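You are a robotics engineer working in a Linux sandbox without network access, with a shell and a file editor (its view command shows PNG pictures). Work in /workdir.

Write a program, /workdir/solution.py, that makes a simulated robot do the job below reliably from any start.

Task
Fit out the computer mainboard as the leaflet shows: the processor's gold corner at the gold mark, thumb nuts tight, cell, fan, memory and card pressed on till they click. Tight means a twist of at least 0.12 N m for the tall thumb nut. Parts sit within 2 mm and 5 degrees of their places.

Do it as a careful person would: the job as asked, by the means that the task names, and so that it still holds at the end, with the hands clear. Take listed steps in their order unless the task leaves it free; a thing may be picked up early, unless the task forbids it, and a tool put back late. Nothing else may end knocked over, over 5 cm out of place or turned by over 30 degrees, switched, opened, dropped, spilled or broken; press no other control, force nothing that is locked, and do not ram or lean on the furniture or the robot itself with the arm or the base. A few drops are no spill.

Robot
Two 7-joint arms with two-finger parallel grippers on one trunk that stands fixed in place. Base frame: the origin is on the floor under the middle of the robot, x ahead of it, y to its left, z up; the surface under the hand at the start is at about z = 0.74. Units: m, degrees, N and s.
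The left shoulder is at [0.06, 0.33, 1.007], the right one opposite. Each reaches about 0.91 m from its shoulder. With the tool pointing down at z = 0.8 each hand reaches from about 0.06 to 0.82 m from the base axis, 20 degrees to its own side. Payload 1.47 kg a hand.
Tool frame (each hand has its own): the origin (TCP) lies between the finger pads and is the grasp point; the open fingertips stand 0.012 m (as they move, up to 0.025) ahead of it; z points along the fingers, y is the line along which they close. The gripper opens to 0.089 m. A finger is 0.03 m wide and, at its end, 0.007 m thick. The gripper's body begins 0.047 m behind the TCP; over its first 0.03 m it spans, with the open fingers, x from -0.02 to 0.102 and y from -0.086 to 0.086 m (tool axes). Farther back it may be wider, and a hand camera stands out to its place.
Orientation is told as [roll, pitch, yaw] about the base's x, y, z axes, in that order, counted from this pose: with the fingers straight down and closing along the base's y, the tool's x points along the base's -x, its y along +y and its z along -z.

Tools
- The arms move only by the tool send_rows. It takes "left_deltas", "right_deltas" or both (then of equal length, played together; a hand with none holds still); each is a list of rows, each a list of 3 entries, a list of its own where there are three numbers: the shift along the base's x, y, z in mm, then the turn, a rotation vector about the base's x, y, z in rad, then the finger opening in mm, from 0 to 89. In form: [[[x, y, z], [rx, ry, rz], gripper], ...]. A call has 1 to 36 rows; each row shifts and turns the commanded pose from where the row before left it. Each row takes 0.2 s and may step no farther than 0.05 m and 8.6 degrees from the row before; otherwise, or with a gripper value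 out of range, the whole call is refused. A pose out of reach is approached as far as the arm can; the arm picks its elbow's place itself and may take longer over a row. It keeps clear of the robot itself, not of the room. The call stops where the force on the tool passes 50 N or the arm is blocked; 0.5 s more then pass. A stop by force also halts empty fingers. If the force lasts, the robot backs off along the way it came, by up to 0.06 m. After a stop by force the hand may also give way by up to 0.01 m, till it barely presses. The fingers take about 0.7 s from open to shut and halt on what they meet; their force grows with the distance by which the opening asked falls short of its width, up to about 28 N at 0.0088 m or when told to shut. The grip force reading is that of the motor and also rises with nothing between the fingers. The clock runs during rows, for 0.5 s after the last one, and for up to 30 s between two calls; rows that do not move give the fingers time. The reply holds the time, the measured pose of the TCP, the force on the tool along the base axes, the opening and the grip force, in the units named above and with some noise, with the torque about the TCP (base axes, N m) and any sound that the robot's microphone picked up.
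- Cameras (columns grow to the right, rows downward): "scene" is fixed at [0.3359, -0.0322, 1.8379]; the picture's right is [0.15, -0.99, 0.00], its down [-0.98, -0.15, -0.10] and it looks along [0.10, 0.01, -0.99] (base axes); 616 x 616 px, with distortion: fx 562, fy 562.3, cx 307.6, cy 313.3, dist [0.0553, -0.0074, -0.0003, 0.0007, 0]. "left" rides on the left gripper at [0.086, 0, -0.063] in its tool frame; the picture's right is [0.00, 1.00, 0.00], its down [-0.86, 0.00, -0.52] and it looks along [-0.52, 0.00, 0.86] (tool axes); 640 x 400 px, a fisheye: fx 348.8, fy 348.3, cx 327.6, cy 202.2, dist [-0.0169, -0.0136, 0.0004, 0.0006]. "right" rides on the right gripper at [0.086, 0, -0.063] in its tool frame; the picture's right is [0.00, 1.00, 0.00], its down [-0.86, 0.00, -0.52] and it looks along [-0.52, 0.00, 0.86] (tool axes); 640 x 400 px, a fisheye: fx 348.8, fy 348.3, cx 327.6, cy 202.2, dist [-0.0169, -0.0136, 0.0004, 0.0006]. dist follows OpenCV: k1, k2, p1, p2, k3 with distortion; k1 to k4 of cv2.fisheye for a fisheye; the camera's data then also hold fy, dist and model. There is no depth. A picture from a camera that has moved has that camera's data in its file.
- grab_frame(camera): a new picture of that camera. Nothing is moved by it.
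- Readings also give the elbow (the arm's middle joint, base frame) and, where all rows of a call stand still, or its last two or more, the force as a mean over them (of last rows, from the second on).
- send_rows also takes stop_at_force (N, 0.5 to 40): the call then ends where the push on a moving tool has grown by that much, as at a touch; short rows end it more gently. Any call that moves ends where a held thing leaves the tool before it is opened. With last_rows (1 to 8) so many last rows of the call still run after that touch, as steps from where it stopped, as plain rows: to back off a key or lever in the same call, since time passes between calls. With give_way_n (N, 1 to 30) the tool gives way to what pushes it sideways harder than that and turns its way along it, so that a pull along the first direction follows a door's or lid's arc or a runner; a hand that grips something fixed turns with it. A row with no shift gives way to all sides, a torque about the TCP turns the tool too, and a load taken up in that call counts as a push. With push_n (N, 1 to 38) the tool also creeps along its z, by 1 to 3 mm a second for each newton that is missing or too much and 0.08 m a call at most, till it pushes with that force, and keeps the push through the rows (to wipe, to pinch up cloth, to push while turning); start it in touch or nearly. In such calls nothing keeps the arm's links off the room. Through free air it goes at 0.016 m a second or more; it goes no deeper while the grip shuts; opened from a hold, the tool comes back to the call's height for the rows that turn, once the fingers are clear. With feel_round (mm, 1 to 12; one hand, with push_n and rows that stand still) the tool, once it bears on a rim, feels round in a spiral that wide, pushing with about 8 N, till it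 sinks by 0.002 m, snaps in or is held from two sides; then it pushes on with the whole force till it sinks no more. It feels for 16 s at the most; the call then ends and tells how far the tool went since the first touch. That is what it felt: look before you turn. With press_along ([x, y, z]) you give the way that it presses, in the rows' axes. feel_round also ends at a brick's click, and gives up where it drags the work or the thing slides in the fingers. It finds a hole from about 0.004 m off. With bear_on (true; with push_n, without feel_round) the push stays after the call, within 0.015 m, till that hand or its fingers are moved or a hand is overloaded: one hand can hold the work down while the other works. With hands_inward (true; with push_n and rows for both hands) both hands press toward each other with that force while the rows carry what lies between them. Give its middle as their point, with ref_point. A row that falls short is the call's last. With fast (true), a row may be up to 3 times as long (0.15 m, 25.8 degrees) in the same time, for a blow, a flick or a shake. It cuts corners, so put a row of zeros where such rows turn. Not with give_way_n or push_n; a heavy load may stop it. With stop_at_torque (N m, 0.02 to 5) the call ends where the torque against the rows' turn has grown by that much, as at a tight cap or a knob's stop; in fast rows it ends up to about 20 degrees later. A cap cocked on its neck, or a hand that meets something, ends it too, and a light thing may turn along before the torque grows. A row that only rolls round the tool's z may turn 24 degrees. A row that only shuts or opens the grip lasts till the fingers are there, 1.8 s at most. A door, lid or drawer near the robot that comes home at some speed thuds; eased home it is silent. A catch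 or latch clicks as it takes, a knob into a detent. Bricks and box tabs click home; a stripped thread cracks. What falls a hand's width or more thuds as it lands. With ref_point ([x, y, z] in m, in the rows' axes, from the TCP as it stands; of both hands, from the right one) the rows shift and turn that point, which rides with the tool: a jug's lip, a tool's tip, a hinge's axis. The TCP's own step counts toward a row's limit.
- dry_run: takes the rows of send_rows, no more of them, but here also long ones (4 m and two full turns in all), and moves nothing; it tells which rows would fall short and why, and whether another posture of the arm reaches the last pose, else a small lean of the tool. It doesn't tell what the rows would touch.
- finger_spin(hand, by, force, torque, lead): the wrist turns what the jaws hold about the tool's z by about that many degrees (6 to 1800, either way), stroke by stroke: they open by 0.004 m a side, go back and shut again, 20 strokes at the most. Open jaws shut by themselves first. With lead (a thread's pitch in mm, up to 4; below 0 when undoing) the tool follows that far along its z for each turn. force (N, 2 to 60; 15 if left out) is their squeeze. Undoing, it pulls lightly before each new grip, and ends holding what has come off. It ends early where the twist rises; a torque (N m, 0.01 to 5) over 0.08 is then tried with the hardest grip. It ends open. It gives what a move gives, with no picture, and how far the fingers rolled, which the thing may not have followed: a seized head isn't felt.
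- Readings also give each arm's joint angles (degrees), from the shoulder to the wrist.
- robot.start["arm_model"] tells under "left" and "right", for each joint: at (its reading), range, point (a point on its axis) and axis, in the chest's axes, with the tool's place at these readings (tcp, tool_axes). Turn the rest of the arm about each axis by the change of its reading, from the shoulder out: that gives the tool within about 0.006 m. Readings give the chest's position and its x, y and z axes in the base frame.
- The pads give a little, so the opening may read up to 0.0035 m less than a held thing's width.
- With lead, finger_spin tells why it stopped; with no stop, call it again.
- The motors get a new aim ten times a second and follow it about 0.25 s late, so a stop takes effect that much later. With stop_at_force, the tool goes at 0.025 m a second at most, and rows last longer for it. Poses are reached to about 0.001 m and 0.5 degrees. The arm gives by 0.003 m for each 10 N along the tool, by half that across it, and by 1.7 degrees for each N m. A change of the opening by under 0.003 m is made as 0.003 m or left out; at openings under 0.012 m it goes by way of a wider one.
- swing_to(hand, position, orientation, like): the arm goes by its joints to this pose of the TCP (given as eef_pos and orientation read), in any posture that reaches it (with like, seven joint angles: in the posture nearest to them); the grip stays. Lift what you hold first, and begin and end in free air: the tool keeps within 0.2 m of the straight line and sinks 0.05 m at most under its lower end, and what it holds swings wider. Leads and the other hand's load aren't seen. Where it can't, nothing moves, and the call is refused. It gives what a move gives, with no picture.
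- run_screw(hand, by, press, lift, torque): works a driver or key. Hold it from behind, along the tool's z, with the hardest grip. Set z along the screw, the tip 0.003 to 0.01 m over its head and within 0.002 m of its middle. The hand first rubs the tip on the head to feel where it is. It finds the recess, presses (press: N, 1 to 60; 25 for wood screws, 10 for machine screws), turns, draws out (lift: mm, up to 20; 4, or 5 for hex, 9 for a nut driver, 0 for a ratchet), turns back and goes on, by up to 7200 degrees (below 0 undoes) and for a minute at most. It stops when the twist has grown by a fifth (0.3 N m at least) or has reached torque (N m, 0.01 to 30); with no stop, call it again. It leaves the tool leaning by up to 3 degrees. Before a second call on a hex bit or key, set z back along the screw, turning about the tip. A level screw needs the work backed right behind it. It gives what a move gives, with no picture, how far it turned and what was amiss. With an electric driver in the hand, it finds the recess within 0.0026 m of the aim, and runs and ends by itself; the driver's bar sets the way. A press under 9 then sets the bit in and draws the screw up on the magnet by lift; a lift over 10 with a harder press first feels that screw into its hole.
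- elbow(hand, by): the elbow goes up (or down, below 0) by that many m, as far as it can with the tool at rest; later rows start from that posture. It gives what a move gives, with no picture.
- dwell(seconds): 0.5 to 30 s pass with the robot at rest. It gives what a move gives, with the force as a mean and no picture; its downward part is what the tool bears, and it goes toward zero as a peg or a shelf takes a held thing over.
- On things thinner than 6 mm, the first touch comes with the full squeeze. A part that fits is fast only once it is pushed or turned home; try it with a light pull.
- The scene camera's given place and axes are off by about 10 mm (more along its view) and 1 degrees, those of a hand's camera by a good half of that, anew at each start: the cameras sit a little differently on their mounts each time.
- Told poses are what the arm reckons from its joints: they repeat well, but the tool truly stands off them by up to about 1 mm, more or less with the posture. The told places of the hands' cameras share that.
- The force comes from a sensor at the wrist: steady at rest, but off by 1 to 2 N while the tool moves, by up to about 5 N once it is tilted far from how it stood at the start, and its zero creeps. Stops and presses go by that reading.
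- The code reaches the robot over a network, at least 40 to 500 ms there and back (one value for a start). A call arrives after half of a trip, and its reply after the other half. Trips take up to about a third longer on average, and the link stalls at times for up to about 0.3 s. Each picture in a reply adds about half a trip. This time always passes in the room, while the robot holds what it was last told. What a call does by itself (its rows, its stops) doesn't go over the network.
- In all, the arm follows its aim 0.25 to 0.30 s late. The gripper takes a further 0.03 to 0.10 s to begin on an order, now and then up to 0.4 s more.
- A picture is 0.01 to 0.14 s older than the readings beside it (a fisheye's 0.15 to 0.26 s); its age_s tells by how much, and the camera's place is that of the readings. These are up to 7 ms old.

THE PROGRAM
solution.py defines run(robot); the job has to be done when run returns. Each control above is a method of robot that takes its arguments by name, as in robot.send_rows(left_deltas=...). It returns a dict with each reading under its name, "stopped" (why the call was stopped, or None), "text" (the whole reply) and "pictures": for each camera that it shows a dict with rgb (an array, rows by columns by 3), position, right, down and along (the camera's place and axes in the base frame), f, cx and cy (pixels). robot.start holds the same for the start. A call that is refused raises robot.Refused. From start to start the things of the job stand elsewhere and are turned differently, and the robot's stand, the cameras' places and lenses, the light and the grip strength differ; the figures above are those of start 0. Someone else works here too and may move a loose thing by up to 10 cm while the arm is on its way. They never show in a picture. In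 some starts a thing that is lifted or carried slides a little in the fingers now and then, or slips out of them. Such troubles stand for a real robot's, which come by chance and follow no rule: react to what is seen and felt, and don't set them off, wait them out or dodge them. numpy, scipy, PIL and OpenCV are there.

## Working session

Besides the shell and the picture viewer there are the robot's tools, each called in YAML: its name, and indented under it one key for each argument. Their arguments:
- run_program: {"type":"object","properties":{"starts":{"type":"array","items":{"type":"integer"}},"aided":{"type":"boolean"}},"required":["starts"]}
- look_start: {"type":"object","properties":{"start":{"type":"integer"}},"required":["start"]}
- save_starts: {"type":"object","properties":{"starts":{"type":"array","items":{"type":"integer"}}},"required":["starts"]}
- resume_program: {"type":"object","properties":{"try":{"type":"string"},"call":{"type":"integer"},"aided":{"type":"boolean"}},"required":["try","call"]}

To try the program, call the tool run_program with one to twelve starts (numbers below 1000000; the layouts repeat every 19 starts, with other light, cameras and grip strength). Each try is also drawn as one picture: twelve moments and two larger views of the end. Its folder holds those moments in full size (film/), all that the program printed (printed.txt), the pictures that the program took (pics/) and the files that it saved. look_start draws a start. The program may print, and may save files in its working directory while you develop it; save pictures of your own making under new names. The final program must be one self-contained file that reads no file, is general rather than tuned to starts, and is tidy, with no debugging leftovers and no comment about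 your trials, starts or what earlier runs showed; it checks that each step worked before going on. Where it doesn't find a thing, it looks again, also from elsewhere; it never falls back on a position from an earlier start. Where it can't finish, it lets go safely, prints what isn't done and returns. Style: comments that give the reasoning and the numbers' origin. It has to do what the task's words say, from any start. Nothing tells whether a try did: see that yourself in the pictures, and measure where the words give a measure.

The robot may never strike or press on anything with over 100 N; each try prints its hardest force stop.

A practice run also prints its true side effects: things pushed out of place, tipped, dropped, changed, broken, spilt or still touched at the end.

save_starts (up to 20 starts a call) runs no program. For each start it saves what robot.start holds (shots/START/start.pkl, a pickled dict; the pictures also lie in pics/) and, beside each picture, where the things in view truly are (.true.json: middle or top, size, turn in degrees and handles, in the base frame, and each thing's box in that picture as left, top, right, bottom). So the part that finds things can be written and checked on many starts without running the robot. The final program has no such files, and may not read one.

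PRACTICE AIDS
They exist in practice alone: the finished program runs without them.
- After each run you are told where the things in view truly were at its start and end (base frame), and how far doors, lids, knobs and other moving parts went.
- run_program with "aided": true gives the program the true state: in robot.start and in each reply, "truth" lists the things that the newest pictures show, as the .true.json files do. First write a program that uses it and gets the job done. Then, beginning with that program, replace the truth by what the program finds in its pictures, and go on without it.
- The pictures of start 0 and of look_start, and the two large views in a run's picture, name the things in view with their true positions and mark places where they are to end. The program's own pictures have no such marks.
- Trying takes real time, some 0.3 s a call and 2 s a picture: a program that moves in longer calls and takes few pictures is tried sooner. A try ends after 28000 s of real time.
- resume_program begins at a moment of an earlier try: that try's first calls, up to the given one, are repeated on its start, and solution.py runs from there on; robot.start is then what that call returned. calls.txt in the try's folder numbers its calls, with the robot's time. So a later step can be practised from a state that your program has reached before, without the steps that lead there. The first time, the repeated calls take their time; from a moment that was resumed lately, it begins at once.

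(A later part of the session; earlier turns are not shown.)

```bash
cd /workdir; W=200 ./lg 13 | head -150
```

```text
#1 R 4 [ 0.   0.  67.8] g72.0  -> [624.4,1.0,900.1] [0.3,0.1,-61.4] F [0.4,0.0,-1.1] T [-0.01,0.07,-0.01] o72.0 0.1  
#2 R swing   -> [393.8,-282.1,900.2] [0.0,0.0,-138.0] F [0.3,0.0,-0.9] T [-0.03,0.04,-0.01] o72.0 0.1  
#3 R 4 [  0.2   0.1 -68.3] g72.0  -> [394.5,-282.3,832.0] [-0.1,-0.1,-138.0] F [0.4,-0.1,-0.6] T [0.01,0.07,-0.01] o72.0 0.0  
#5 R 3 [ -0.5   0.3 -30.1] g72.0  -> [393.3,-281.6,801.5] [0.0,0.1,-138.0] F [0.0,-0.1,-0.7] T [0.0,0.0,0.0] o72.0 0.0  
  fit fan [ 393.7 -282.5  740.5] yaw 132.2 tilt 0.0 share 1.00 moved [-0.3 -0.5  0.1]
#7 R 3 [  0.4  -0.9 -36.4] g72.0  -> [393.3,-282.5,765.8] [0.0,0.1,-138.0] F [0.4,0.0,-0.5] T [-0.01,0.07,0.0] o72.0 0.1  
#8 R 3 [0 0 0] g44.0  -> [393.3,-282.5,765.4] [0.0,0.1,-138.0] F [-0.1,-0.3,-0.8] T [0.05,-0.01,-0.01] o56.1 27.7  
#9 R 5 [  0.   0. 110.] g44.0  -> [393.9,-282.7,875.5] [0.0,0.1,-138.0] F [0.2,0.0,-1.0] T [-0.01,0.04,-0.01] o56.1 27.5  
#10 R swing   -> [660.2,39.7,880.2] [0.1,0.1,-178.3] F [0.5,-0.3,-1.0] T [0.03,0.08,-0.01] o56.1 28.0  
#11 R 3 [  0.1   0.1 -32.5] g44.0  -> [660.3,39.9,847.8] [0.1,0.1,-178.3] F [0.5,0.0,-0.9] T [-0.02,0.09,-0.02] o56.1 27.6  
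  fit board [629.1  21.  756.9] yaw -88.1 tilt 0.0 share 0.36 moved [-0.1  0.2  0.1]
  in hand [-0.33  0.01 -0.3   0.04 -0.2   0.03] [[78.   65.56]]
#13 R 3 [  0.1   0.1 -17.4] g44.0  -> [660.5,39.9,830.3] [0.0,0.3,-178.3] F [0.3,-0.5,-0.8] T [0.06,0.06,-0.01] o56.1 27.7  
  fan at [-17.9  32.1  48.9] yaw -180.0 tilt 0.0
#15 R 11 [-0.1  0.1 -8.9] g44.0 {'F': 5} -> [660.7,40.2,824.0] [0.0,0.3,-178.3] F [-0.8,-0.6,3.0] T [-0.05,0.09,-0.01] o56.1 27.8  
  fan at [-18.2  32.3  42.6] yaw -180.0 tilt 0.0
#16 R 3 [ 0.   0.  -1.5] g44.0  -> [660.8,40.4,824.0] [0.0,0.3,-178.3] F [-1.8,-1.4,4.5] T [-0.05,0.16,-0.01] o56.1 27.3  
   at [-18.4  32.4  42.6] yaw -180.0 tilt 0.0
#17 R 3 [ 0.   0.  -1.5] g44.0  -> [660.8,40.5,823.9] [0.0,0.3,-178.3] F [-3.5,-2.5,7.1] T [-0.06,0.16,-0.02] o56.1 28.0  
   at [-18.5  32.4  42.5] yaw -180.0 tilt 0.0
#18 R 3 [ 0.   0.  -1.5] g44.0  -> [660.9,40.6,823.9] [0.0,0.3,-178.4] F [-4.2,-3.0,8.4] T [-0.07,0.19,-0.03] o56.1 27.8  
   at [-18.6  32.5  42.5] yaw 179.9 tilt 0.0
#19 R 3 [ 0.   0.  -1.5] g44.0  -> [660.9,40.6,823.9] [0.0,0.3,-178.4] F [-5.1,-3.4,9.5] T [-0.09,0.18,-0.03] o56.1 27.8  
   at [-18.6  32.5  42.5] yaw 179.9 tilt 0.0
#20 R 3 [ 0.   0.  -1.5] g44.0  -> [660.9,40.6,823.8] [0.0,0.3,-178.4] F [-6.4,-4.3,12.1] T [-0.11,0.25,-0.04] o56.1 27.8  
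   at [-18.6  32.5  42.4] yaw 179.9 tilt 0.0
#21 R 3 [ 0.   0.  -1.5] g44.0  -> [660.9,40.7,823.8] [0.0,0.4,-178.4] F [-7.3,-4.6,13.5] T [-0.16,0.24,-0.05] o56.1 27.7  
   at [-18.7  32.5  42.4] yaw 179.9 tilt 0.1
#22 R 3 [ 0.   0.  -1.5] g44.0  -> [660.9,40.7,823.7] [-0.1,0.4,-178.4] F [-8.8,-5.9,16.2] T [-0.15,0.29,-0.06] o56.1 27.7  
   at [-18.7  32.5  42.3] yaw 179.9 tilt 0.2
#23 R 3 [ 0.   0.  -1.5] g44.0  -> [660.9,40.7,823.7] [-0.2,0.5,-178.4] F [-9.6,-5.1,17.6] T [-0.17,0.27,-0.09] o56.1 27.6  
   at [-18.8  32.6  42.3] yaw 179.9 tilt 0.3
#24 R 3 [ 0.   0.  -1.5] g44.0  -> [660.3,40.1,822.5] [-0.1,0.4,-178.4] F [-9.8,-6.4,19.0] T [-0.21,0.38,-0.05] o56.1 27.8 ['heard: snap'] 
   at [-18.1  31.9  41.1] yaw 179.9 tilt 0.2
#25 R 3 [0 0 0] g68.0  -> [660.2,40.1,822.5] [-0.1,0.3,-178.4] F [0.5,0.0,-0.7] T [-0.02,0.08,-0.01] o68.1 0.0  
#26 R 4 [ 0.  0. 50.] g68.0  -> [660.6,40.2,857.7] [-0.1,0.4,-178.4] F [0.4,0.0,-0.8] T [-0.02,0.07,-0.01] o68.1 0.0  
  fit board [629.3  20.8 756.9] yaw -88.1 tilt 0.0 share 0.42 moved [ 0.2 -0.1  0.1]
  fan is [-18.   31.9  41.5] yaw 179.7 tilt 0.0 0.7955590667701065
  truth {'name': 'square fan','centre': [0.661,0.04,0.806],'yaw': 92.0,'tilt': 0,'foot_top_z': [0.798,0.813]}
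#28 R 4 [ 0.   0.  42.3] g22.0  -> [660.1,40.2,899.7] [0.0,0.3,-178.4] F [0.4,0.0,-0.7] T [-0.01,0.07,-0.01] o22.5 0.2  
#29 R swing   -> [678.7,-187.4,900.0] [-0.1,0.3,-173.2] F [0.5,0.1,-0.7] T [-0.02,0.08,-0.01] o22.5 0.0  
#30 R 4 [  0.3  -1.6 -71. ] g22.0  -> [679.2,-190.7,828.9] [-0.1,-0.3,-172.7] F [-0.2,-0.2,-1.0] T [0.02,0.0,0.0] o22.5 0.1  
  fit stick [ 678.1 -188.7  744.3] yaw -83.0 tilt 1.6 share 0.77 moved [-0.9  0.3 -0. ]
  truth {'name': 'memory stick','centre': [0.679,-0.189,0.761],'yaw': -83.0,'tilt': 3,'foot_top_z': [0.744,0.778]}
  truth {'name': 'memory stick','centre': [0.684,-0.231,0.761],'yaw': -83.0,'tilt': 3,'foot_top_z': [0.744,0.778]}
#32 R 4 [ -0.4   0.8 -34.9] 1deg g22.0  -> [679.3,-189.7,794.2] [-1.1,-0.7,-173.2] F [0.5,0.0,-0.7] T [0.0,0.09,-0.01] o22.5 0.0  
#33 R 3 [0 0 0] g0.0  -> [679.2,-189.6,794.3] [-1.1,-0.6,-173.2] F [0.6,0.0,-0.4] T [0.04,0.11,0.01] o6.9 27.5  
#34 R 7 [ 0.  0. 25.] g0.0  -> [678.8,-190.0,819.1] [-1.1,-0.7,-173.2] F [0.5,0.1,-1.1] T [-0.03,0.09,-0.01] o6.9 28.3  
  in hand [-0.1   0.01 -0.02  0.27 -0.2  -0.14] [[72.   60.61]]
#36 R 4 [ 0.  0. 70.] g0.0  -> [678.8,-189.9,888.9] [-1.1,-0.6,-173.2] F [0.4,-0.2,-0.8] T [0.02,0.07,0.0] o6.9 27.5  
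#37 R swing   -> [654.1,-31.1,879.6] [0.4,0.3,-178.4] F [0.6,-0.3,-1.4] T [0.03,0.1,-0.01] o6.9 27.6  
#38 R 4 [ -0.2  -0.8 -46.7] g0.0  -> [654.0,-32.4,832.9] [1.0,0.3,-178.5] F [0.5,0.0,-1.1] T [-0.01,0.09,-0.01] o6.9 27.8  
  fit board [629.4  21.  756.9] yaw -88.1 tilt 0.0 share 0.26 moved [ 0.1  0.2 -0. ]
  in hand [-0.07  0.01 -0.02  0.24 -0.07 -0.08] [[72.   60.56]]
#40 R 3 [  0.1   1.  -13. ] g0.0  -> [653.8,-31.6,820.5] [0.4,0.3,-178.5] F [0.2,0.2,-1.1] T [-0.04,0.04,-0.01] o6.9 27.7  
  stick at [53.8 22.3 13.6] yaw 0.1 tilt 0.4
#42 R 16 [  0.3   0.2 -13.6] g0.0 {'F': 5} -> [653.9,-31.0,815.6] [1.0,0.4,-178.4] F [0.8,-0.1,-1.0] T [0.01,0.12,0.0] o6.9 28.0 ['stopped in row 6 (right hand): FORCE'] 
  stick at [53.7 22.5  8.7] yaw 0.2 tilt 0.2
#43 R 3 [ 0.   0.  -1.5] g0.0  -> [652.3,-31.2,814.4] [0.9,0.1,-178.4] F [-3.0,-0.1,0.0] T [-0.09,0.15,-0.03] o6.9 27.7  
   at [53.8 20.6  7.5] yaw 0.2 tilt 0.3
#44 R 3 [ 0.   0.  -1.5] g0.0  -> [652.4,-31.2,814.2] [1.0,0.2,-178.3] F [-5.4,-1.0,3.0] T [-0.14,0.17,0.0] o6.9 27.9  
   at [53.9 20.8  7.3] yaw 0.3 tilt 0.2
#45 R 3 [ 0.   0.  -1.5] g0.0  -> [652.2,-31.2,813.9] [1.0,0.4,-178.3] F [-5.0,-1.5,3.5] T [-0.07,0.07,0.01] o6.9 27.7  
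   at [53.9 20.8  7. ] yaw 0.3 tilt 0.2
#46 R 3 [ 0.   0.  -1.5] g0.0  -> [652.4,-31.2,813.9] [1.0,0.4,-178.3] F [-7.5,-2.5,5.7] T [-0.1,0.1,0.01] o6.9 27.7  
   at [53.9 21.   7. ] yaw 0.3 tilt 0.2
#47 R 3 [ 0.   0.  -1.5] g0.0  -> [651.9,-30.6,813.0] [1.1,0.4,-178.3] F [-9.6,-3.1,8.5] T [-0.13,0.12,0.02] o6.9 27.6  
   at [53.3 20.5  6.1] yaw 0.3 tilt 0.3
#48 R 3 [ 0.   0.  -1.5] g0.0  -> [651.9,-30.5,812.9] [1.1,0.5,-178.3] F [-9.8,-3.5,8.9] T [-0.17,0.1,0.03] o6.9 27.8  
   at [53.2 20.6  6. ] yaw 0.3 tilt 0.3
#49 R 3 [ 0.   0.  -1.5] g0.0  -> [651.9,-30.4,812.7] [1.0,0.5,-178.2] F [-11.3,-3.1,11.9] T [-0.21,0.14,0.02] o6.9 27.6  
   at [53.  20.6  5.8] yaw 0.4 tilt 0.2
#50 R 3 [ 0.   0.  -1.5] g0.0  -> [651.9,-30.4,812.7] [1.0,0.5,-178.2] F [-11.8,-3.5,13.2] T [-0.21,0.18,0.04] o6.9 27.6  
   at [53.  20.6  5.8] yaw 0.4 tilt 0.2
#51 R 3 [ 0.   0.  -1.5] g0.0  -> [652.0,-30.3,812.6] [1.0,0.4,-178.2] F [-12.3,-3.8,14.8] T [-0.23,0.26,0.04] o6.9 27.4  
   at [53.  20.6  5.7] yaw 0.4 tilt 0.2
#52 R 3 [ 0.   0.  -1.5] g0.0  -> [652.1,-30.1,812.5] [1.0,0.3,-178.2] F [-13.3,-4.3,17.5] T [-0.25,0.36,0.05] o6.9 27.9  
   at [52.8 20.6  5.6] yaw 0.4 tilt 0.2
#53 R 3 [0 0 0] g13.0  -> [651.9,-30.1,813.4] [1.1,0.3,-178.2] F [0.5,0.1,-0.5] T [-0.02,0.09,-0.02] o12.9 0.0  
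#54 R 4 [ 0.  0. 50.] g13.0  -> [654.2,-31.8,850.5] [1.1,0.3,-178.7] F [0.6,-0.1,-0.9] T [0.0,0.09,-0.01] o12.9 0.1  
  fit board [629.5  21.  756.8] yaw -88.0 tilt 0.0 share 0.31 moved [ 0.2 -0.1 -0. ]
  stick is [53.9 23.2  0.9] yaw -1.6 tilt 0.4 0.21706257286381184
  truth {'name': 'memory stick','centre': [0.654,-0.022,0.768],'yaw': -89.0,'tilt': 71,'foot_top_z': [0.759,0.777]}
  truth {'name': 'memory stick','centre': [0.684,-0.231,0.761],'yaw': -83.0,'tilt': 3,'foot_top_z': [0.744,0.778]}
#56 R 4 [ 0.   0.  49.5] g22.0  -> [653.7,-31.7,900.2] [0.6,0.2,-178.7] F [0.4,0.2,-0.4] T [-0.05,0.07,-0.01] o21.9 0.0  
#57 R swing   -> [684.1,-231.2,899.9] [-0.1,0.2,-172.9] F [0.4,-0.2,-0.8] T [0.02,0.06,-0.01] o21.9 0.1  
#58 R 4 [ -0.1   0.2 -70.9] g22.0  -> [683.7,-230.9,828.9] [0.0,-0.1,-172.9] F [0.7,0.2,-0.9] T [-0.04,0.11,-0.01] o21.9 0.1  
  fit stick [ 683.4 -230.7  743.9] yaw -83.0 tilt 1.4 share 0.67 moved [-0.6  0.3 -0.4]
  truth {'name': 'memory stick','centre': [0.654,-0.022,0.768],'yaw': -89.0,'tilt': 71,'foot_top_z': [0.759,0.777]}
  truth {'name': 'memory stick','centre': [0.684,-0.231,0.761],'yaw': -83.0,'tilt': 3,'foot_top_z': [0.744,0.778]}
#60 R 4 [  0.4  -0.7 -35.3] 1deg g22.0  -> [683.8,-231.6,794.0] [-1.0,-1.0,-173.4] F [0.6,-0.2,-0.6] T [0.01,0.1,-0.01] o21.9 0.0  
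#61 R 3 [0 0 0] g0.0  -> [683.8,-231.4,794.3] [-1.0,-1.0,-173.4] F [0.7,0.2,-0.8] T [0.05,0.1,0.0] o6.9 27.5  
#62 R 7 [ 0.  0. 25.] g0.0  -> [684.1,-231.9,818.9] [-1.0,-1.0,-173.4] F [0.4,-0.1,-1.2] T [0.0,0.07,-0.02] o6.9 27.8  
  in hand [-0.46  0.05 -0.02  0.36 -0.01  0.11] [[72.   61.54]]
#64 R 4 [ 0.  0. 70.] g0.0  -> [684.2,-231.8,889.0] [-1.0,-1.0,-173.4] F [0.4,-0.3,-1.3] T [0.02,0.07,-0.01] o6.9 27.7  
#65 R swing   -> [655.4,-50.4,880.2] [0.5,-0.3,-178.1] F [0.3,-0.4,-1.3] T [0.04,0.06,-0.02] o6.9 28.3  
#66 R 4 [ -0.6  -0.3 -47. ] g0.0  -> [654.1,-51.0,832.5] [0.4,-0.2,-178.6] F [0.5,0.0,-1.1] T [-0.01,0.08,-0.01] o6.9 27.7  
  fit board [629.5  21.2 756.8] yaw -88.1 tilt 0.0 share 0.27 moved [ 0.   0.2 -0. ]
  in hand [ 0.04 -0.01  0.06 -0.05 -0.76  0.07] [[72.   63.66]]
#68 R 3 [ -0.1   0.4 -12.3] 1deg g0.0  -> [654.0,-51.1,820.8] [0.4,0.3,-178.1] F [0.2,-0.1,-1.0] T [-0.01,0.05,-0.02] o6.9 27.5  
  stick at [73.4 22.4 13.6] yaw 0.2 tilt 0.2
#70 R 16 [  0.    0.5 -13.6] g0.0 {'F': 5} -> [654.4,-51.4,816.7] [0.4,0.3,-178.2] F [0.6,-0.2,-1.1] T [0.02,0.1,-0.02] o6.9 27.8 ['stopped in row 6 (right hand): FORCE'] 
  stick at [73.7 22.8  9.5] yaw 0.1 tilt 0.2
#71 R 3 [ 0.   0.  -1.5] g0.0  -> [654.3,-51.0,816.0] [0.4,0.3,-178.1] F [0.8,-0.2,-1.1] T [0.01,0.13,-0.02] o6.9 28.3  
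   at [73.3 22.7  8.8] yaw 0.2 tilt 0.2
#72 R 3 [ 0.   0.  -1.5] g0.0  -> [653.3,-50.6,814.0] [0.4,0.1,-178.1] F [-2.1,-0.1,-0.6] T [-0.06,0.14,-0.04] o6.9 27.5  
   at [72.9 21.5  6.8] yaw 0.2 tilt 0.4
#73 R 3 [ 0.   0.  -1.5] g0.0  -> [653.3,-50.5,814.0] [0.5,0.1,-178.1] F [-2.9,-0.9,1.4] T [-0.1,0.2,-0.04] o6.9 27.7  
   at [72.9 21.5  6.8] yaw 0.2 tilt 0.4
#74 R 3 [ 0.   0.  -1.5] g0.0  -> [653.3,-50.4,813.9] [0.5,0.2,-178.2] F [-4.9,-1.6,4.4] T [-0.14,0.17,-0.05] o6.9 27.8  
   at [72.8 21.6  6.7] yaw 0.1 tilt 0.3
#75 R 3 [ 0.   0.  -1.5] g0.0  -> [653.3,-50.3,813.8] [0.5,0.3,-178.1] F [-5.6,-2.0,5.9] T [-0.17,0.19,-0.06] o6.9 27.3  
   at [72.7 21.7  6.6] yaw 0.2 tilt 0.2
#76 R 3 [ 0.   0.  -1.5] g0.0  -> [653.2,-50.3,813.6] [0.4,0.3,-178.1] F [-6.3,-1.6,6.8] T [-0.13,0.19,-0.07] o6.9 27.6  
   at [72.6 21.6  6.4] yaw 0.2 tilt 0.2
#77 R 3 [ 0.   0.  -1.5] g0.0  -> [652.9,-50.1,813.2] [0.4,0.5,-178.1] F [-8.2,-2.3,9.4] T [-0.16,0.14,-0.05] o6.9 28.0  
   at [72.4 21.5  6. ] yaw 0.2 tilt 0.0
#78 R 3 [ 0.   0.  -1.5] g0.0  -> [652.9,-49.8,812.8] [0.5,0.5,-178.1] F [-9.3,-2.6,11.1] T [-0.18,0.13,-0.04] o6.9 27.5  
   at [72.2 21.5  5.6] yaw 0.2 tilt 0.1
#79 R 3 [ 0.   0.  -1.5] g0.0  -> [652.9,-49.6,812.7] [0.5,0.5,-178.0] F [-10.0,-3.3,12.9] T [-0.17,0.16,-0.02] o6.9 27.4  
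   at [72.  21.5  5.5] yaw 0.3 tilt 0.1
#80 R 3 [ 0.   0.  -1.5] g0.0  -> [653.3,-49.2,812.4] [0.5,0.4,-178.0] F [-10.0,-3.4,14.2] T [-0.2,0.24,-0.02] o6.9 27.9  
   at [71.6 21.9  5.2] yaw 0.3 tilt 0.1
#81 R 3 [0 0 0] g13.0  -> [653.2,-49.3,812.6] [0.4,0.4,-178.1] F [0.4,0.0,-0.9] T [-0.03,0.07,-0.01] o12.9 0.0  
#82 R 4 [ 0.  0. 50.] g13.0  -> [654.2,-50.5,851.9] [0.4,0.4,-178.1] F [0.7,0.1,-0.8] T [-0.04,0.11,-0.02] o12.9 0.1  
  fit board [629.9  21.1 756.8] yaw -87.9 tilt 0.0 share 0.28 moved [ 0.4 -0.   0. ]
  stick is [71.9 22.6  1. ] yaw -0.3 tilt 0.8 0.6176908662384448
  truth {'name': 'memory stick','centre': [0.654,-0.021,0.766],'yaw': -95.0,'tilt': 83,'foot_top_z': [0.76,0.773]}
  truth {'name': 'memory stick','centre': [0.654,-0.05,0.778],'yaw': -88.0,'tilt': 4,'foot_top_z': [0.757,0.799]}
#84 R 4 [ 0.   0.  48.1] g34.0  -> [653.8,-50.5,900.0] [0.4,0.4,-178.1] F [0.6,-0.1,-0.9] T [-0.01,0.09,-0.02] o33.9 0.0  
#85 R swing   -> [620.9,-312.6,899.9] [-0.1,0.0,-179.8] F [0.7,0.1,-1.1] T [-0.04,0.12,-0.01] o33.9 0.1  
#86 R 4 [ -0.9  -1.4 -49.9] g34.0  -> [619.8,-315.1,850.6] [-0.1,0.0,179.6] F [0.4,-0.2,-0.8] T [0.0,0.07,-0.01] o33.9 0.1  
  truth {'name': 'network card','centre': [0.636,-0.315,0.752],'yaw': -105.0,'tilt': 90,'foot_top_z': [0.743,0.761]}
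```

```bash
cd /workdir; for r in 10 11 12 14 15; do echo "=========== $r"; cat runs/0${r}_start0/solution.py | tail -n +3; done | cut -c1-260
```

```text
=========== 10
def run(robot):
    r,L,R,V=begin(robot,'/workdir/cal0.pkl')
    B=shift(629.2,20.9,756.8)@turn(z=-88.2)
    R.jaws=8
    R.look('before')
    for k in range(5):
        rep=R.read(r.finger_spin(hand='right',by=360,force=15,torque=0.2,lead=1.0)); log(rep['text']); log(rep['stopped'])
        R.look('spin'); truth(r,'tall thumb nut')
        log([t for t in r.truth if 'nut' in t['name']])
        if rep['stopped']: break
=========== 11
def run(robot):
    r,L,R,V=begin(robot,'/workdir/cal0.pkl')
    B=shift(629.2,20.9,756.8)@turn(z=-88.2)
    R.set_jaws(26)
    p=place_of(R.pose); p[2]+=3; log(R.chain.range)
    b=bearing(R,p); half=108
    R.move(at(p,b+half))
    z=p[2]
    for k in range(14):
        def roll(a,dz): return [[[0,0,dz/9],[0,0,np.radians(a)/9],R.jaws]]*9
        R.jaws=8; R.send(R.still(1))
        rep=R.send(roll(-2*half,-0.8*2*half/360)+R.still(1),stop_at_torque=0.1)
        if rep['stopped']: log(rep['text']); break
        R.jaws=26; z-=0.8*2*half/360
        R.send(R.still(1)+roll(2*half,0)+R.still(1))
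        if k%3==0:
            R.look('spin'); log([t for t in r.truth if 'nut' in t['name']][0]); R.move(at([p[0],p[1],z],b+half))
    r.dwell(seconds=1)
    R.look('spin'); log([t for t in r.truth if 'nut' in t['name']][0])
=========== 12
def run(robot):
    r,L,R,V=begin(robot,'/workdir/cal0.pkl')
    B=shift(629.2,20.9,756.8)@turn(z=-88.2)
    R.jaws=8
    B,v=board(R,B)
    for k in range(12):
        rep=R.send([[[0,0,0],[0,0,np.radians(-2)],8]]+R.still(2))
        if k%3==2: R.look(); log([t for t in r.truth if 'nut' in t['name']][0])
    B,v=board(R,B)
    R.set_jaws(26); R.move(R.pose@turn(z=-30)); R.set_jaws(8)
    rep=R.send([[[0,0,0],[0,0,np.radians(-3)],8]]*12,stop_at_torque=0.2); log(rep['text'])
    R.look(); log([t for t in r.truth if 'nut' in t['name']][0])
    R.set_jaws(26)
    rep=R.read(r.finger_spin(hand='right',by=90,force=15,torque=0.2,lead=0.8)); log(rep['text'])
    B,v=board(R,B); log([t for t in r.truth if 'nut' in t['name']][0])
=========== 14
def run(robot):
    r,L,R,V=begin(robot,'/workdir/cal0.pkl')
    B=shift(629.3,20.9,756.8)@turn(z=-88.1); R.jaws=0
    S=SH['memory stick']
    B,v=board(R,B); P,s=refine(S,[v],B@shift(53.8,22.4,13.5),[1,1,.3,1,1,1]); H=inv(R.pose)@P
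    L.jaws=80; L.swing(at([470,40,880],170,-20)); L.move(at([520,-20,815],170,-20)); L.look('side')
    for y in (22,21,23):
        T=B@shift(54,y,11)@inv(H); R.move(shift(z=3)@T); R.move(T); R.settle(T,.35)
        v=R.look('in'); H=inhand(R,S,H,v); log('Y',y,ps(inv(B)@R.pose@H))
        for k in range(12):
            rep=R.send([[[0,0,-1],[0,0,0],0]]+R.still(2)); log('   at',ps(inv(B)@R.pose@H))
            if R.force[2]>7: break
        v=R.look('down'); H2=inhand(R,S,H,v,(1.5,.2,1,.5,4,.5)); L.look('side'); log('   is',ps(inv(B)@R.pose@H2))
        R.move(shift(z=12)@R.pose); v=R.look('up'); H=inhand(R,S,H,v,(1.5,.2,1,.5,4,.5))
=========== 15
def press(a,goalf,limit=36,dz=3):
    F0=a.force.copy(); out=unit((place_of(a.pose)-a.chain.shoulder)*[1,1,0])
    for k in range(20):
        F=a.force-F0
        d=np.array([0,0,-dz])+0.2*F*[1,1,0]-(0.25*dz*out if F[2]>2 else 0)
        rep=a.send([[(d/2).tolist(),[0,0,0],a.jaws]]*2+a.still(1))
        log('   at',goalf())
        if 'heard' in rep['text'] or a.force[2]>limit: break
    return rep
def run(robot):
    r,L,R,V=begin(robot,'/workdir/cal0.pkl')
    B=shift(629.3,20.9,756.8)@turn(z=-88.1); R.jaws=0
    S=SH['memory stick']
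    B,v=board(R,B); P,s=refine(S,[v],B@shift(53.8,22.4,13.5),[1,1,.3,1,1,1]); H=inv(R.pose)@P
    for x in MEMORY_SLOTS:
        T=B@shift(x,21.4,11)@inv(H); R.move(shift(z=3)@T); R.move(T)
        press(R,lambda:ps(inv(B)@R.pose@H))
        v=R.look('down'); H2=inhand(R,S,H,v,(1.5,.2,2,.5,4,.5)); log('   is',ps(inv(B)@R.pose@H2))
        R.set_jaws(13); R.move(shift(z=50)@R.pose); B,v=board(R,B); p,s=refine(S,[v],B@shift(x,21.4,2),[1,1,2,1,1,2]); log('  stick is',ps(inv(B)@p),s); truth(r,'memory stick')
        if x>60: break
        R.jaws=22; P=shift(684,-231,744.3)@turn(z=-83); travel(R,grasp(apply(P,[0,0,60]),7,7))
        P,v=fit(R,S,P,[3,3,1,3,3,3],'stick')
        G=P@grasp([0,0,25],90,7); R.move(shift(z=15)@G,G); R.set_jaws(0); H=inv(R.pose)@P; H[1,3]=0
        R.move(shift(z=95)@R.pose)
        goal=shift(73,21.4,1); travel(R,shift(z=25)@B@goal@inv(H),880)
        B,v=board(R,B); H=inhand(R,S,H,v)
    # the card
    S=SH['network card']; R.jaws=34; travel(R,at([620,-314,830],0)); v=R.look('card')
    s,P=max((refine(S,[v],shift(636,-315,746)@turn(z=-105+a)@turn(x=90)@shift(7,0,-26),[4,4,2,3,3,5],(14,8,5,3,2))[::-1] for a in (0,90,180,270)),key=lambda a:a[0]); log('card',ps(P),s,P.round(2))
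    opts=[P@shift(-47.6,0.8+2,30.6)@turn(x=-90)@grasp([0,0,0],y,19.4) for y in (90,-90)]
    log([yaw_of(o) for o in opts],R.chain.solve(opts))
    pickle.dump(P,open('card.pkl','wb'))
```

```bash
cd /workdir; for r in 9 16 17; do echo "=========== $r"; cat runs/$(printf %03d $r)_start0/solution.py | tail -n +3; done | cut -c1-260; W=170 ./lg 11 | head -12;  W=170 ./lg 11 | tail -12; W=170 ./lg 12 | tail -60 | grep -v "^\[" | head -40
```

```text
=========== 9
def run(robot):
    r,L,R,V=begin(robot,'/workdir/cal0.pkl')
    B=shift(629.2,20.9,756.8)@turn(z=-88.2)
    S=SH['nylon spacer']
    for p,stud in zip(([311,301,740.4],),STUDS[2:]):
        P=shift(*p); L.jaws=24; G=grasp(apply(P,[0,0,5]),0,12); travel(L,shift(z=25)@G,880)
        P,v=fit(L,S,P,[3,3,.3,0,0,0],'spacer'); G=grasp(apply(P,[0,0,5]),0,12)
        L.move(G); L.set_jaws(6); H=inv(L.pose)@P; H[1,3]=0
        L.move(shift(z=90)@L.pose); goal=shift(*stud,0)@turn(z=90)
        L.move(shift(z=60)@B@goal@inv(H),shift(z=32)@B@goal@inv(H))
        B,v=board(L,B); H=inhand(L,S,H,v,(1.5,.2,.5,0,0,0))
        T=B@goal@inv(H); L.move(shift(z=28)@T); L.move(shift(z=4)@T,pace=2,stop_at_force=5); log('  spacer at',ps(inv(B)@L.pose@H))
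        L.set_jaws(18); L.move(shift(z=90)@L.pose)
    # nut pick first, so that the left arm is out of the way
    L.jaws=26; travel(L,at([700,417,800],90))
    N=find_nut(L.look('nut'),[711,417,747]); 
    S=SH['finned heat sink']; R.jaws=70
    P=shift(524,-182,740.6)@turn(z=176); travel(R,grasp(apply(P,[0,0,60]),86,54))
    R.look(); t=[t for t in r.truth if t['name']=='finned heat sink'][0]; P=shift(t['centre'][0]*1000,t['centre'][1]*1000,740.6)@turn(z=t['yaw'])
    R.move(grasp(apply(P,[0,0,50]),yaw_of(P)-90,54))
    P,v=fit(R,S,P,[3,3,.3,0,0,3],'sink'); G=grasp(apply(P,[0,0,16]),yaw_of(P)-90,54)
    R.move(G); R.set_jaws(40); H=inv(R.pose)@P; H[1,3]=0
    R.move(shift(z=70)@R.pose); goal=shift(*SOCKET,7.4)@turn(z=180)
    travel(R,shift(z=20)@B@goal@inv(H),860)
    B,v=board(R,B); H=inhand(R,S,H,v)
    T=B@goal@inv(H); R.move(shift(z=16)@T); log('  sink at',ps(inv(B)@R.pose@H)); R.look('over'); R.move(shift(z=-1)@T,pace=1,stop_at_force=8); log('  sink at',ps(inv(B)@R.pose@H))
    R.set_jaws(66); R.move(shift(z=50)@R.pose); B,v=board(R,B); p,s=refine(S,[v],B@goal,[1,1,1,1,1,2]); log('  sink is',ps(inv(B)@p),s); truth(r,'finned heat sink')
    R.jaws=30; travel(R,at([450,-200,950],0))
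    # nut
    S=SH['tall thumb nut']; N=find_nut(L.look('nut'),[711,417,747])
    d=nut_dir(N); cam=d if abs(wrapped(d-90))<90 else d+180
    G=grasp(apply(N,[0,0,10]),cam,10,depth=3.8); L.move(shift(z=20)@G); L.move(G,stop_at_force=4); L.set_jaws(0); H=inv(L.pose)@N
    L.move(shift(z=60)@L.pose); v=L.look('held'); H=inhand(L,S,H,v,(1.5,1,.5,.5,2,1))
    log('head side',H[0,2])
    giver=shift(450,20,900)@(hand(90,-45) if H[0,2]<0 else hand(-90,45))
    travel(L,giver,900); N=L.pose@H
    T=N@shift(z=33+tip_z(18))@FINGERS_DOWN; opts=[T@turn(z=a) for a in range(0,360,5)]; T=max(opts,key=lambda t:t[0,0]); log(R.chain.solve(T))
    R.swing(T@shift(z=-70)); R.move(T@shift(z=-22)); N2,v=fit(R,S,N,[2,2,2,1,1,1],'hand-over',(8,5,3,2)); L.look('giver')
    T=shift(*(apply(N2,[0,0,39])-apply(N,[0,0,39])))@T; R.move(T,stop_at_force=5); R.set_jaws(8); L.set_jaws(24); H=inv(R.pose)@N2
    L.move(L.pose@shift(z=-40)); v=R.look('taken'); H=inhand(R,S,H,v,(1.5,1,.5,1,2,0)); log(ps(H))
    L.swing(at([450,300,950],0))
    goal=shift(*STUDS[2],13.7); T=shift(*apply(B@goal,[0,0,0]))@turn(z=30); 
    Hn=H@turn(z=-yaw_of(hand(0)@H)); T=T@inv(Hn)
    travel(R,shift(z=22)@T,900); B,v=board(R,B); Hn=inhand(R,S,Hn,v,(1.5,1,.5,1,2,0))
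    T=shift(*apply(B@goal,[0,0,0]))@turn(z=30)@inv(Hn); R.move(shift(z=15)@T); log('  nut at',ps(inv(B)@R.pose@Hn),STUDS[2]); R.move(shift(z=-1)@T,pace=.7,stop_at_force=4); log('  nut at',ps(inv(B)@R.pose@Hn))
    R.look('set'); truth(r,'tall thumb nut')
=========== 16
def run(robot):
    r,L,R,V=begin(robot,'/workdir/cal0.pkl')
    B=shift(629.3,21,756.8)@turn(z=-88.1); R.jaws=32
    S=SH['network card']; P=pickle.load(open('/workdir/runs/015_start0/card.pkl','rb'))
    G=P@shift(-47.6,0.8+2,30.6)@turn(x=-90)@grasp([0,0,0],90,19.4); log(yaw_of(G))
    R.move(shift(z=30)@G); P,v=fit(R,S,P,[2,2,1,2,2,2],'card'); G=P@shift(-47.6,0.8+2,30.6)@turn(x=-90)@grasp([0,0,0],90,19.4)
    R.move(G,stop_at_force=5); R.set_jaws(8); H=inv(R.pose)@P
    R.move(shift(z=90)@R.pose); v=R.look('held'); H=inhand(R,S,H,v,(1.5,1,1,2,2,1))
    giver=shift(430,-10,900)@hand(-90,-45); log(R.chain.solve(giver)); travel(R,giver,900)
    v=R.look('held'); H=inhand(R,S,H,v,(1.5,1,1,2,2,1)); C=R.pose@H
    g=grasp([8.3,3.85,35],180,9.3); T=C@g; log(L.chain.solve(T),T.round(2))
    L.jaws=26; L.swing(T@shift(z=-70)); L.move(T@shift(z=-25)); C2,v=fit(L,S,C,[2,2,2,1,1,1],'hand-over',(8,5,3,2)); R.look('giver')
    L.move(C@g,stop_at_force=5); L.look('at'); R.look('giver'); L.set_jaws(0); R.look('giver'); R.set_jaws(32); H=inv(L.pose)@C
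    R.move(R.pose@shift(z=-40)); v=R.look('left'); v=L.look('taken'); H2=inhand(L,S,H,v,(1.5,1,.5,1,2,1)); log(ps(H))
    R.swing(at([450,-300,950],0))
    goal=shift(-22.5,CARD_SLOT,1)
    travel(L,shift(z=25)@B@goal@inv(H),900); B,v=board(L,B); H2=inhand(L,S,H,v,(1.5,1,.5,1,2,1))
    pickle.dump((B,H),open('state.pkl','wb'))
    R.jaws=80; R.swing(at([440,-60,880],-165,-20)); R.move(at([470,10,815],-170,-20)); R.look('side')
=========== 17
def press(a,goalf,limit=36,dz=3):
    F0=a.force.copy(); out=unit((place_of(a.pose)-a.chain.shoulder)*[1,1,0]); tot=np.zeros(3); p0=place_of(a.pose)
    for k in range(20):
        F=a.force-F0; dz=3 if F[2]>3 else 1.5
        d=np.array([0,0,-dz])+0.2*F*[1,1,0]-(0.2*dz*out if F[2]>2 else 0); tot+=d
        rep=a.send([[(d/2).tolist(),[0,0,0],a.jaws]]*2+a.still(1))
        log('   at',goalf())
        if 'heard' in rep['text'] or a.force[2]>limit: break
    back=place_of(a.pose)-(p0+tot)
    a.send([[(back/3).tolist(),[0,0,0],a.jaws]]*3+a.still(1))
    return rep
def run(robot):
    r,L,R,V=begin(robot,'/workdir/cal0.pkl')
    B,H=pickle.load(open('/workdir/runs/016_start0/state.pkl','rb')); L.jaws=0; R.jaws=80
    S=SH['network card']; H=shift(y=.3)@H
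    R.move(at([475,10,825],-170,-35))
    T=B@shift(-22.5,CARD_SLOT,11)@inv(H); L.move(shift(z=3)@T); L.move(T); L.look('over'); R.look('side')
    press(L,lambda:ps(inv(B)@L.pose@H))
    v=L.look('down'); R.look('side')
    L.set_jaws(16); L.move(shift(z=50)@L.pose); B,v=board(L,B); v2=R.look('side'); p,s=refine(S,[v,v2],B@shift(-22.5,CARD_SLOT,1),[1,1,2,1,1,2]); log('  card is',ps(inv(B)@p),s); truth(r,'network card')
    R.move(shift(z=80)@R.pose); R.swing(at([450,-300,950],0))
    orbit(L,apply(B,[-22,CARD_SLOT,30]),(-100,-45,45,100),70,'card')
#1 R 3 [0 0 0] g26.0  -> [624.8,1.7,833.7] [0.3,-0.4,-149.9] F [0.6,0.0,-0.4] T [0.0,0.09,0.0] o26.4 0.1  
[[-175.  175.]
 [-116.  118.]
 [-175.  175.]
 [  -3.  181.]
 [-175.  175.]
 [ -95.  178.]
 [-175.  175.]]
#2 R 16 [0. 0. 3.] 108deg g26.0  -> [625.0,1.4,836.6] [0.3,0.2,-41.4] F [0.1,-0.3,-0.6] T [0.05,0.02,0.0] o26.4 0.0  
#3 R 1 [0 0 0] g8.0  -> [624.7,1.0,836.6] [0.1,0.2,-41.5] F [-1.8,-1.6,0.1] T [-0.06,0.07,0.0] o18.0 22.0  
#4 R 10 [ 0.   0.  -0.5] 216deg g8.0 {'stop_at_torque': 0.1} -> [624.1,2.2,836.1] [0.4,0.3,102.3] F [-3.0,-0.7,0.3] T [0.02,0.02,0.01] o18.0 21.7  
#5 R 11 [0. 0. 0.] 216deg g26.0  -> [625.2,1.4,835.6] [0.2,0.1,-41.6] F [0.4,-0.2,-0.5] T [0.02,0.06,0.0] o25.5 0.0  
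right_ft_force: [0.2,0.0,-0.4]
right_wrist_torque: [-0.03,0.09,-0.01]
right_opening: 0.0177
right_finger_force: 25.9
right_joint angles: [16.9,45.8,19.9,75.3,-15.9,61.4,-83.9]
right_elbow: [0.289,-0.242,1.176]
right joints allow a turn about the tool's z of: [290.0,-100.0]
chest position: [0.0002,-0.0,1.0071]
chest axes: [[1.0,0.0,-0.0001],[0.0,1.0,0.0001],[0.0001,-0.0001,1.0]]
stopped in row 3 (right hand): the torque grew by the amount asked; the commanded pose is now the measured one
#43 R dwell  {'seconds': 1} -> [624.5,1.2,832.3] [0.2,0.2,-57.4] F [0.5,0.0,-0.5] T [-0.01,0.09,-0.01] o17.7 26.3  
{'name': 'tall thumb nut','centre': [0.625,0.001,0.793],'size': [0.018,0.018,0.045],'yaw': 133.0,'tilt': 0,'foot_top_z': [0.77,0.815]}
{'name': 'tall thumb nut','centre': [0.625,0.001,0.793],'size': [0.018,0.018,0.045],'yaw': 120.0,'tilt': 0,'foot_top_z': [0.77,0.815]}
#14 R 3 [0 0 0] 2deg g8.0  -> [624.3,1.0,832.0] [0.1,0.2,-77.0] F [0.5,0.4,-0.6] T [-0.06,0.09,0.08] o17.1 25.6  
#15 R 3 [0 0 0] 2deg g8.0  -> [624.3,1.1,832.0] [0.1,0.2,-79.0] F [0.4,-0.1,-0.5] T [0.03,0.06,0.07] o17.7 25.6  
#16 R 3 [0 0 0] 2deg g8.0  -> [624.3,1.1,832.0] [0.1,0.2,-81.0] F [0.6,0.3,-0.3] T [-0.03,0.08,0.08] o17.7 25.7  
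{'name': 'tall thumb nut','centre': [0.625,0.001,0.793],'size': [0.018,0.018,0.045],'yaw': 116.0,'tilt': 0,'foot_top_z': [0.77,0.815]}
  fit board [629.2  20.7 756.7] yaw -88.1 tilt 0.0 share 0.62 moved [ 0.  -0.1 -0.1]
#19 R 3 [0 0 0] g26.0  -> [624.3,1.1,832.0] [0.1,0.2,-81.0] F [0.5,0.1,-0.6] T [-0.02,0.07,0.0] o26.4 0.1  
#20 R 6 [0. 0. 0.] 30deg g26.0  -> [624.4,1.0,832.1] [0.5,0.1,-51.3] F [0.6,-0.5,-0.8] T [0.07,0.11,0.0] o26.4 0.0  
#21 R 3 [0 0 0] g8.0  -> [624.4,0.9,832.1] [0.5,0.1,-51.4] F [-0.1,-0.4,-1.0] T [0.02,0.07,-0.02] o17.7 21.4  
#22 R 12 [0 0 0] 36deg g8.0 {'stop_at_torque': 0.2} -> [624.5,0.8,832.1] [0.4,0.0,-55.0] F [0.3,-0.1,-0.6] T [0.0,0.09,-0.08] o17.7 21.3 ['stopped in row 3 (right hand): 
clock: 543.6
left_eef_pos: [0.4503,0.2999,0.95]
left_orientation: [-0.1,0.2,179.8]
left_ft_force: [-0.2,0.2,-0.1]
left_wrist_torque: [-0.01,-0.02,0.0]
left_opening: 0.024
left_finger_force: 0.0
left_joint angles: [2.0,-13.9,2.3,134.5,0.6,59.3,3.8]
left_elbow: [0.0399,0.3289,1.3041]
right_eef_pos: [0.6245,0.0008,0.8321]
right_orientation: [0.4,0.0,-55.0]
right_ft_force: [0.3,-0.1,-0.6]
right_wrist_torque: [0.0,0.09,-0.08]
right_opening: 0.0177
right_finger_force: 21.3
right_joint angles: [16.5,45.7,20.4,75.6,-16.5,61.2,-85.9]
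right_elbow: [0.2889,-0.2431,1.1759]
right joints allow a turn about the tool's z of: [290.0,-100.0]
chest position: [0.0002,0.0001,1.0071]
chest axes: [[1.0,0.0,0.0],[0.0,1.0,0.0],[0.0,0.0,1.0]]
stopped in row 3 (right hand): the torque grew by the amount asked; the commanded pose is now the measured one
{'name': 'tall thumb nut','centre': [0.625,0.001,0.793],'size': [0.018,0.018,0.045],'yaw': 113.0,'tilt': 0,'foot_top_z': [0.77,0.815]}
#24 R 3 [0 0 0] g26.0  -> [624.5,0.8,832.1] [0.4,0.0,-55.0] F [0.4,-0.2,-0.6] T [0.02,0.07,0.0] o26.4 0.1  
#25 R finge  {'by': 90,'force': 15,'torque': 0.2,'lead': 0.8} -> [624.5,0.7,832.2] [0.4,0.1,-61.3] F [0.2,-0.1,-0.7] T [0.01,0.03,-0.01] o26.4 0.0 ['fingers rolled: 1.0',
clock: 557.6
left_eef_pos: [0.4503,0.2999,0.95]
left_orientation: [-0.1,0.2,179.8]
left_ft_force: [-0.2,0.1,-0.2]
left_mean force: [-0.41,-0.02,-0.18]
left_wrist_torque: [0.0,-0.03,0.0]
```

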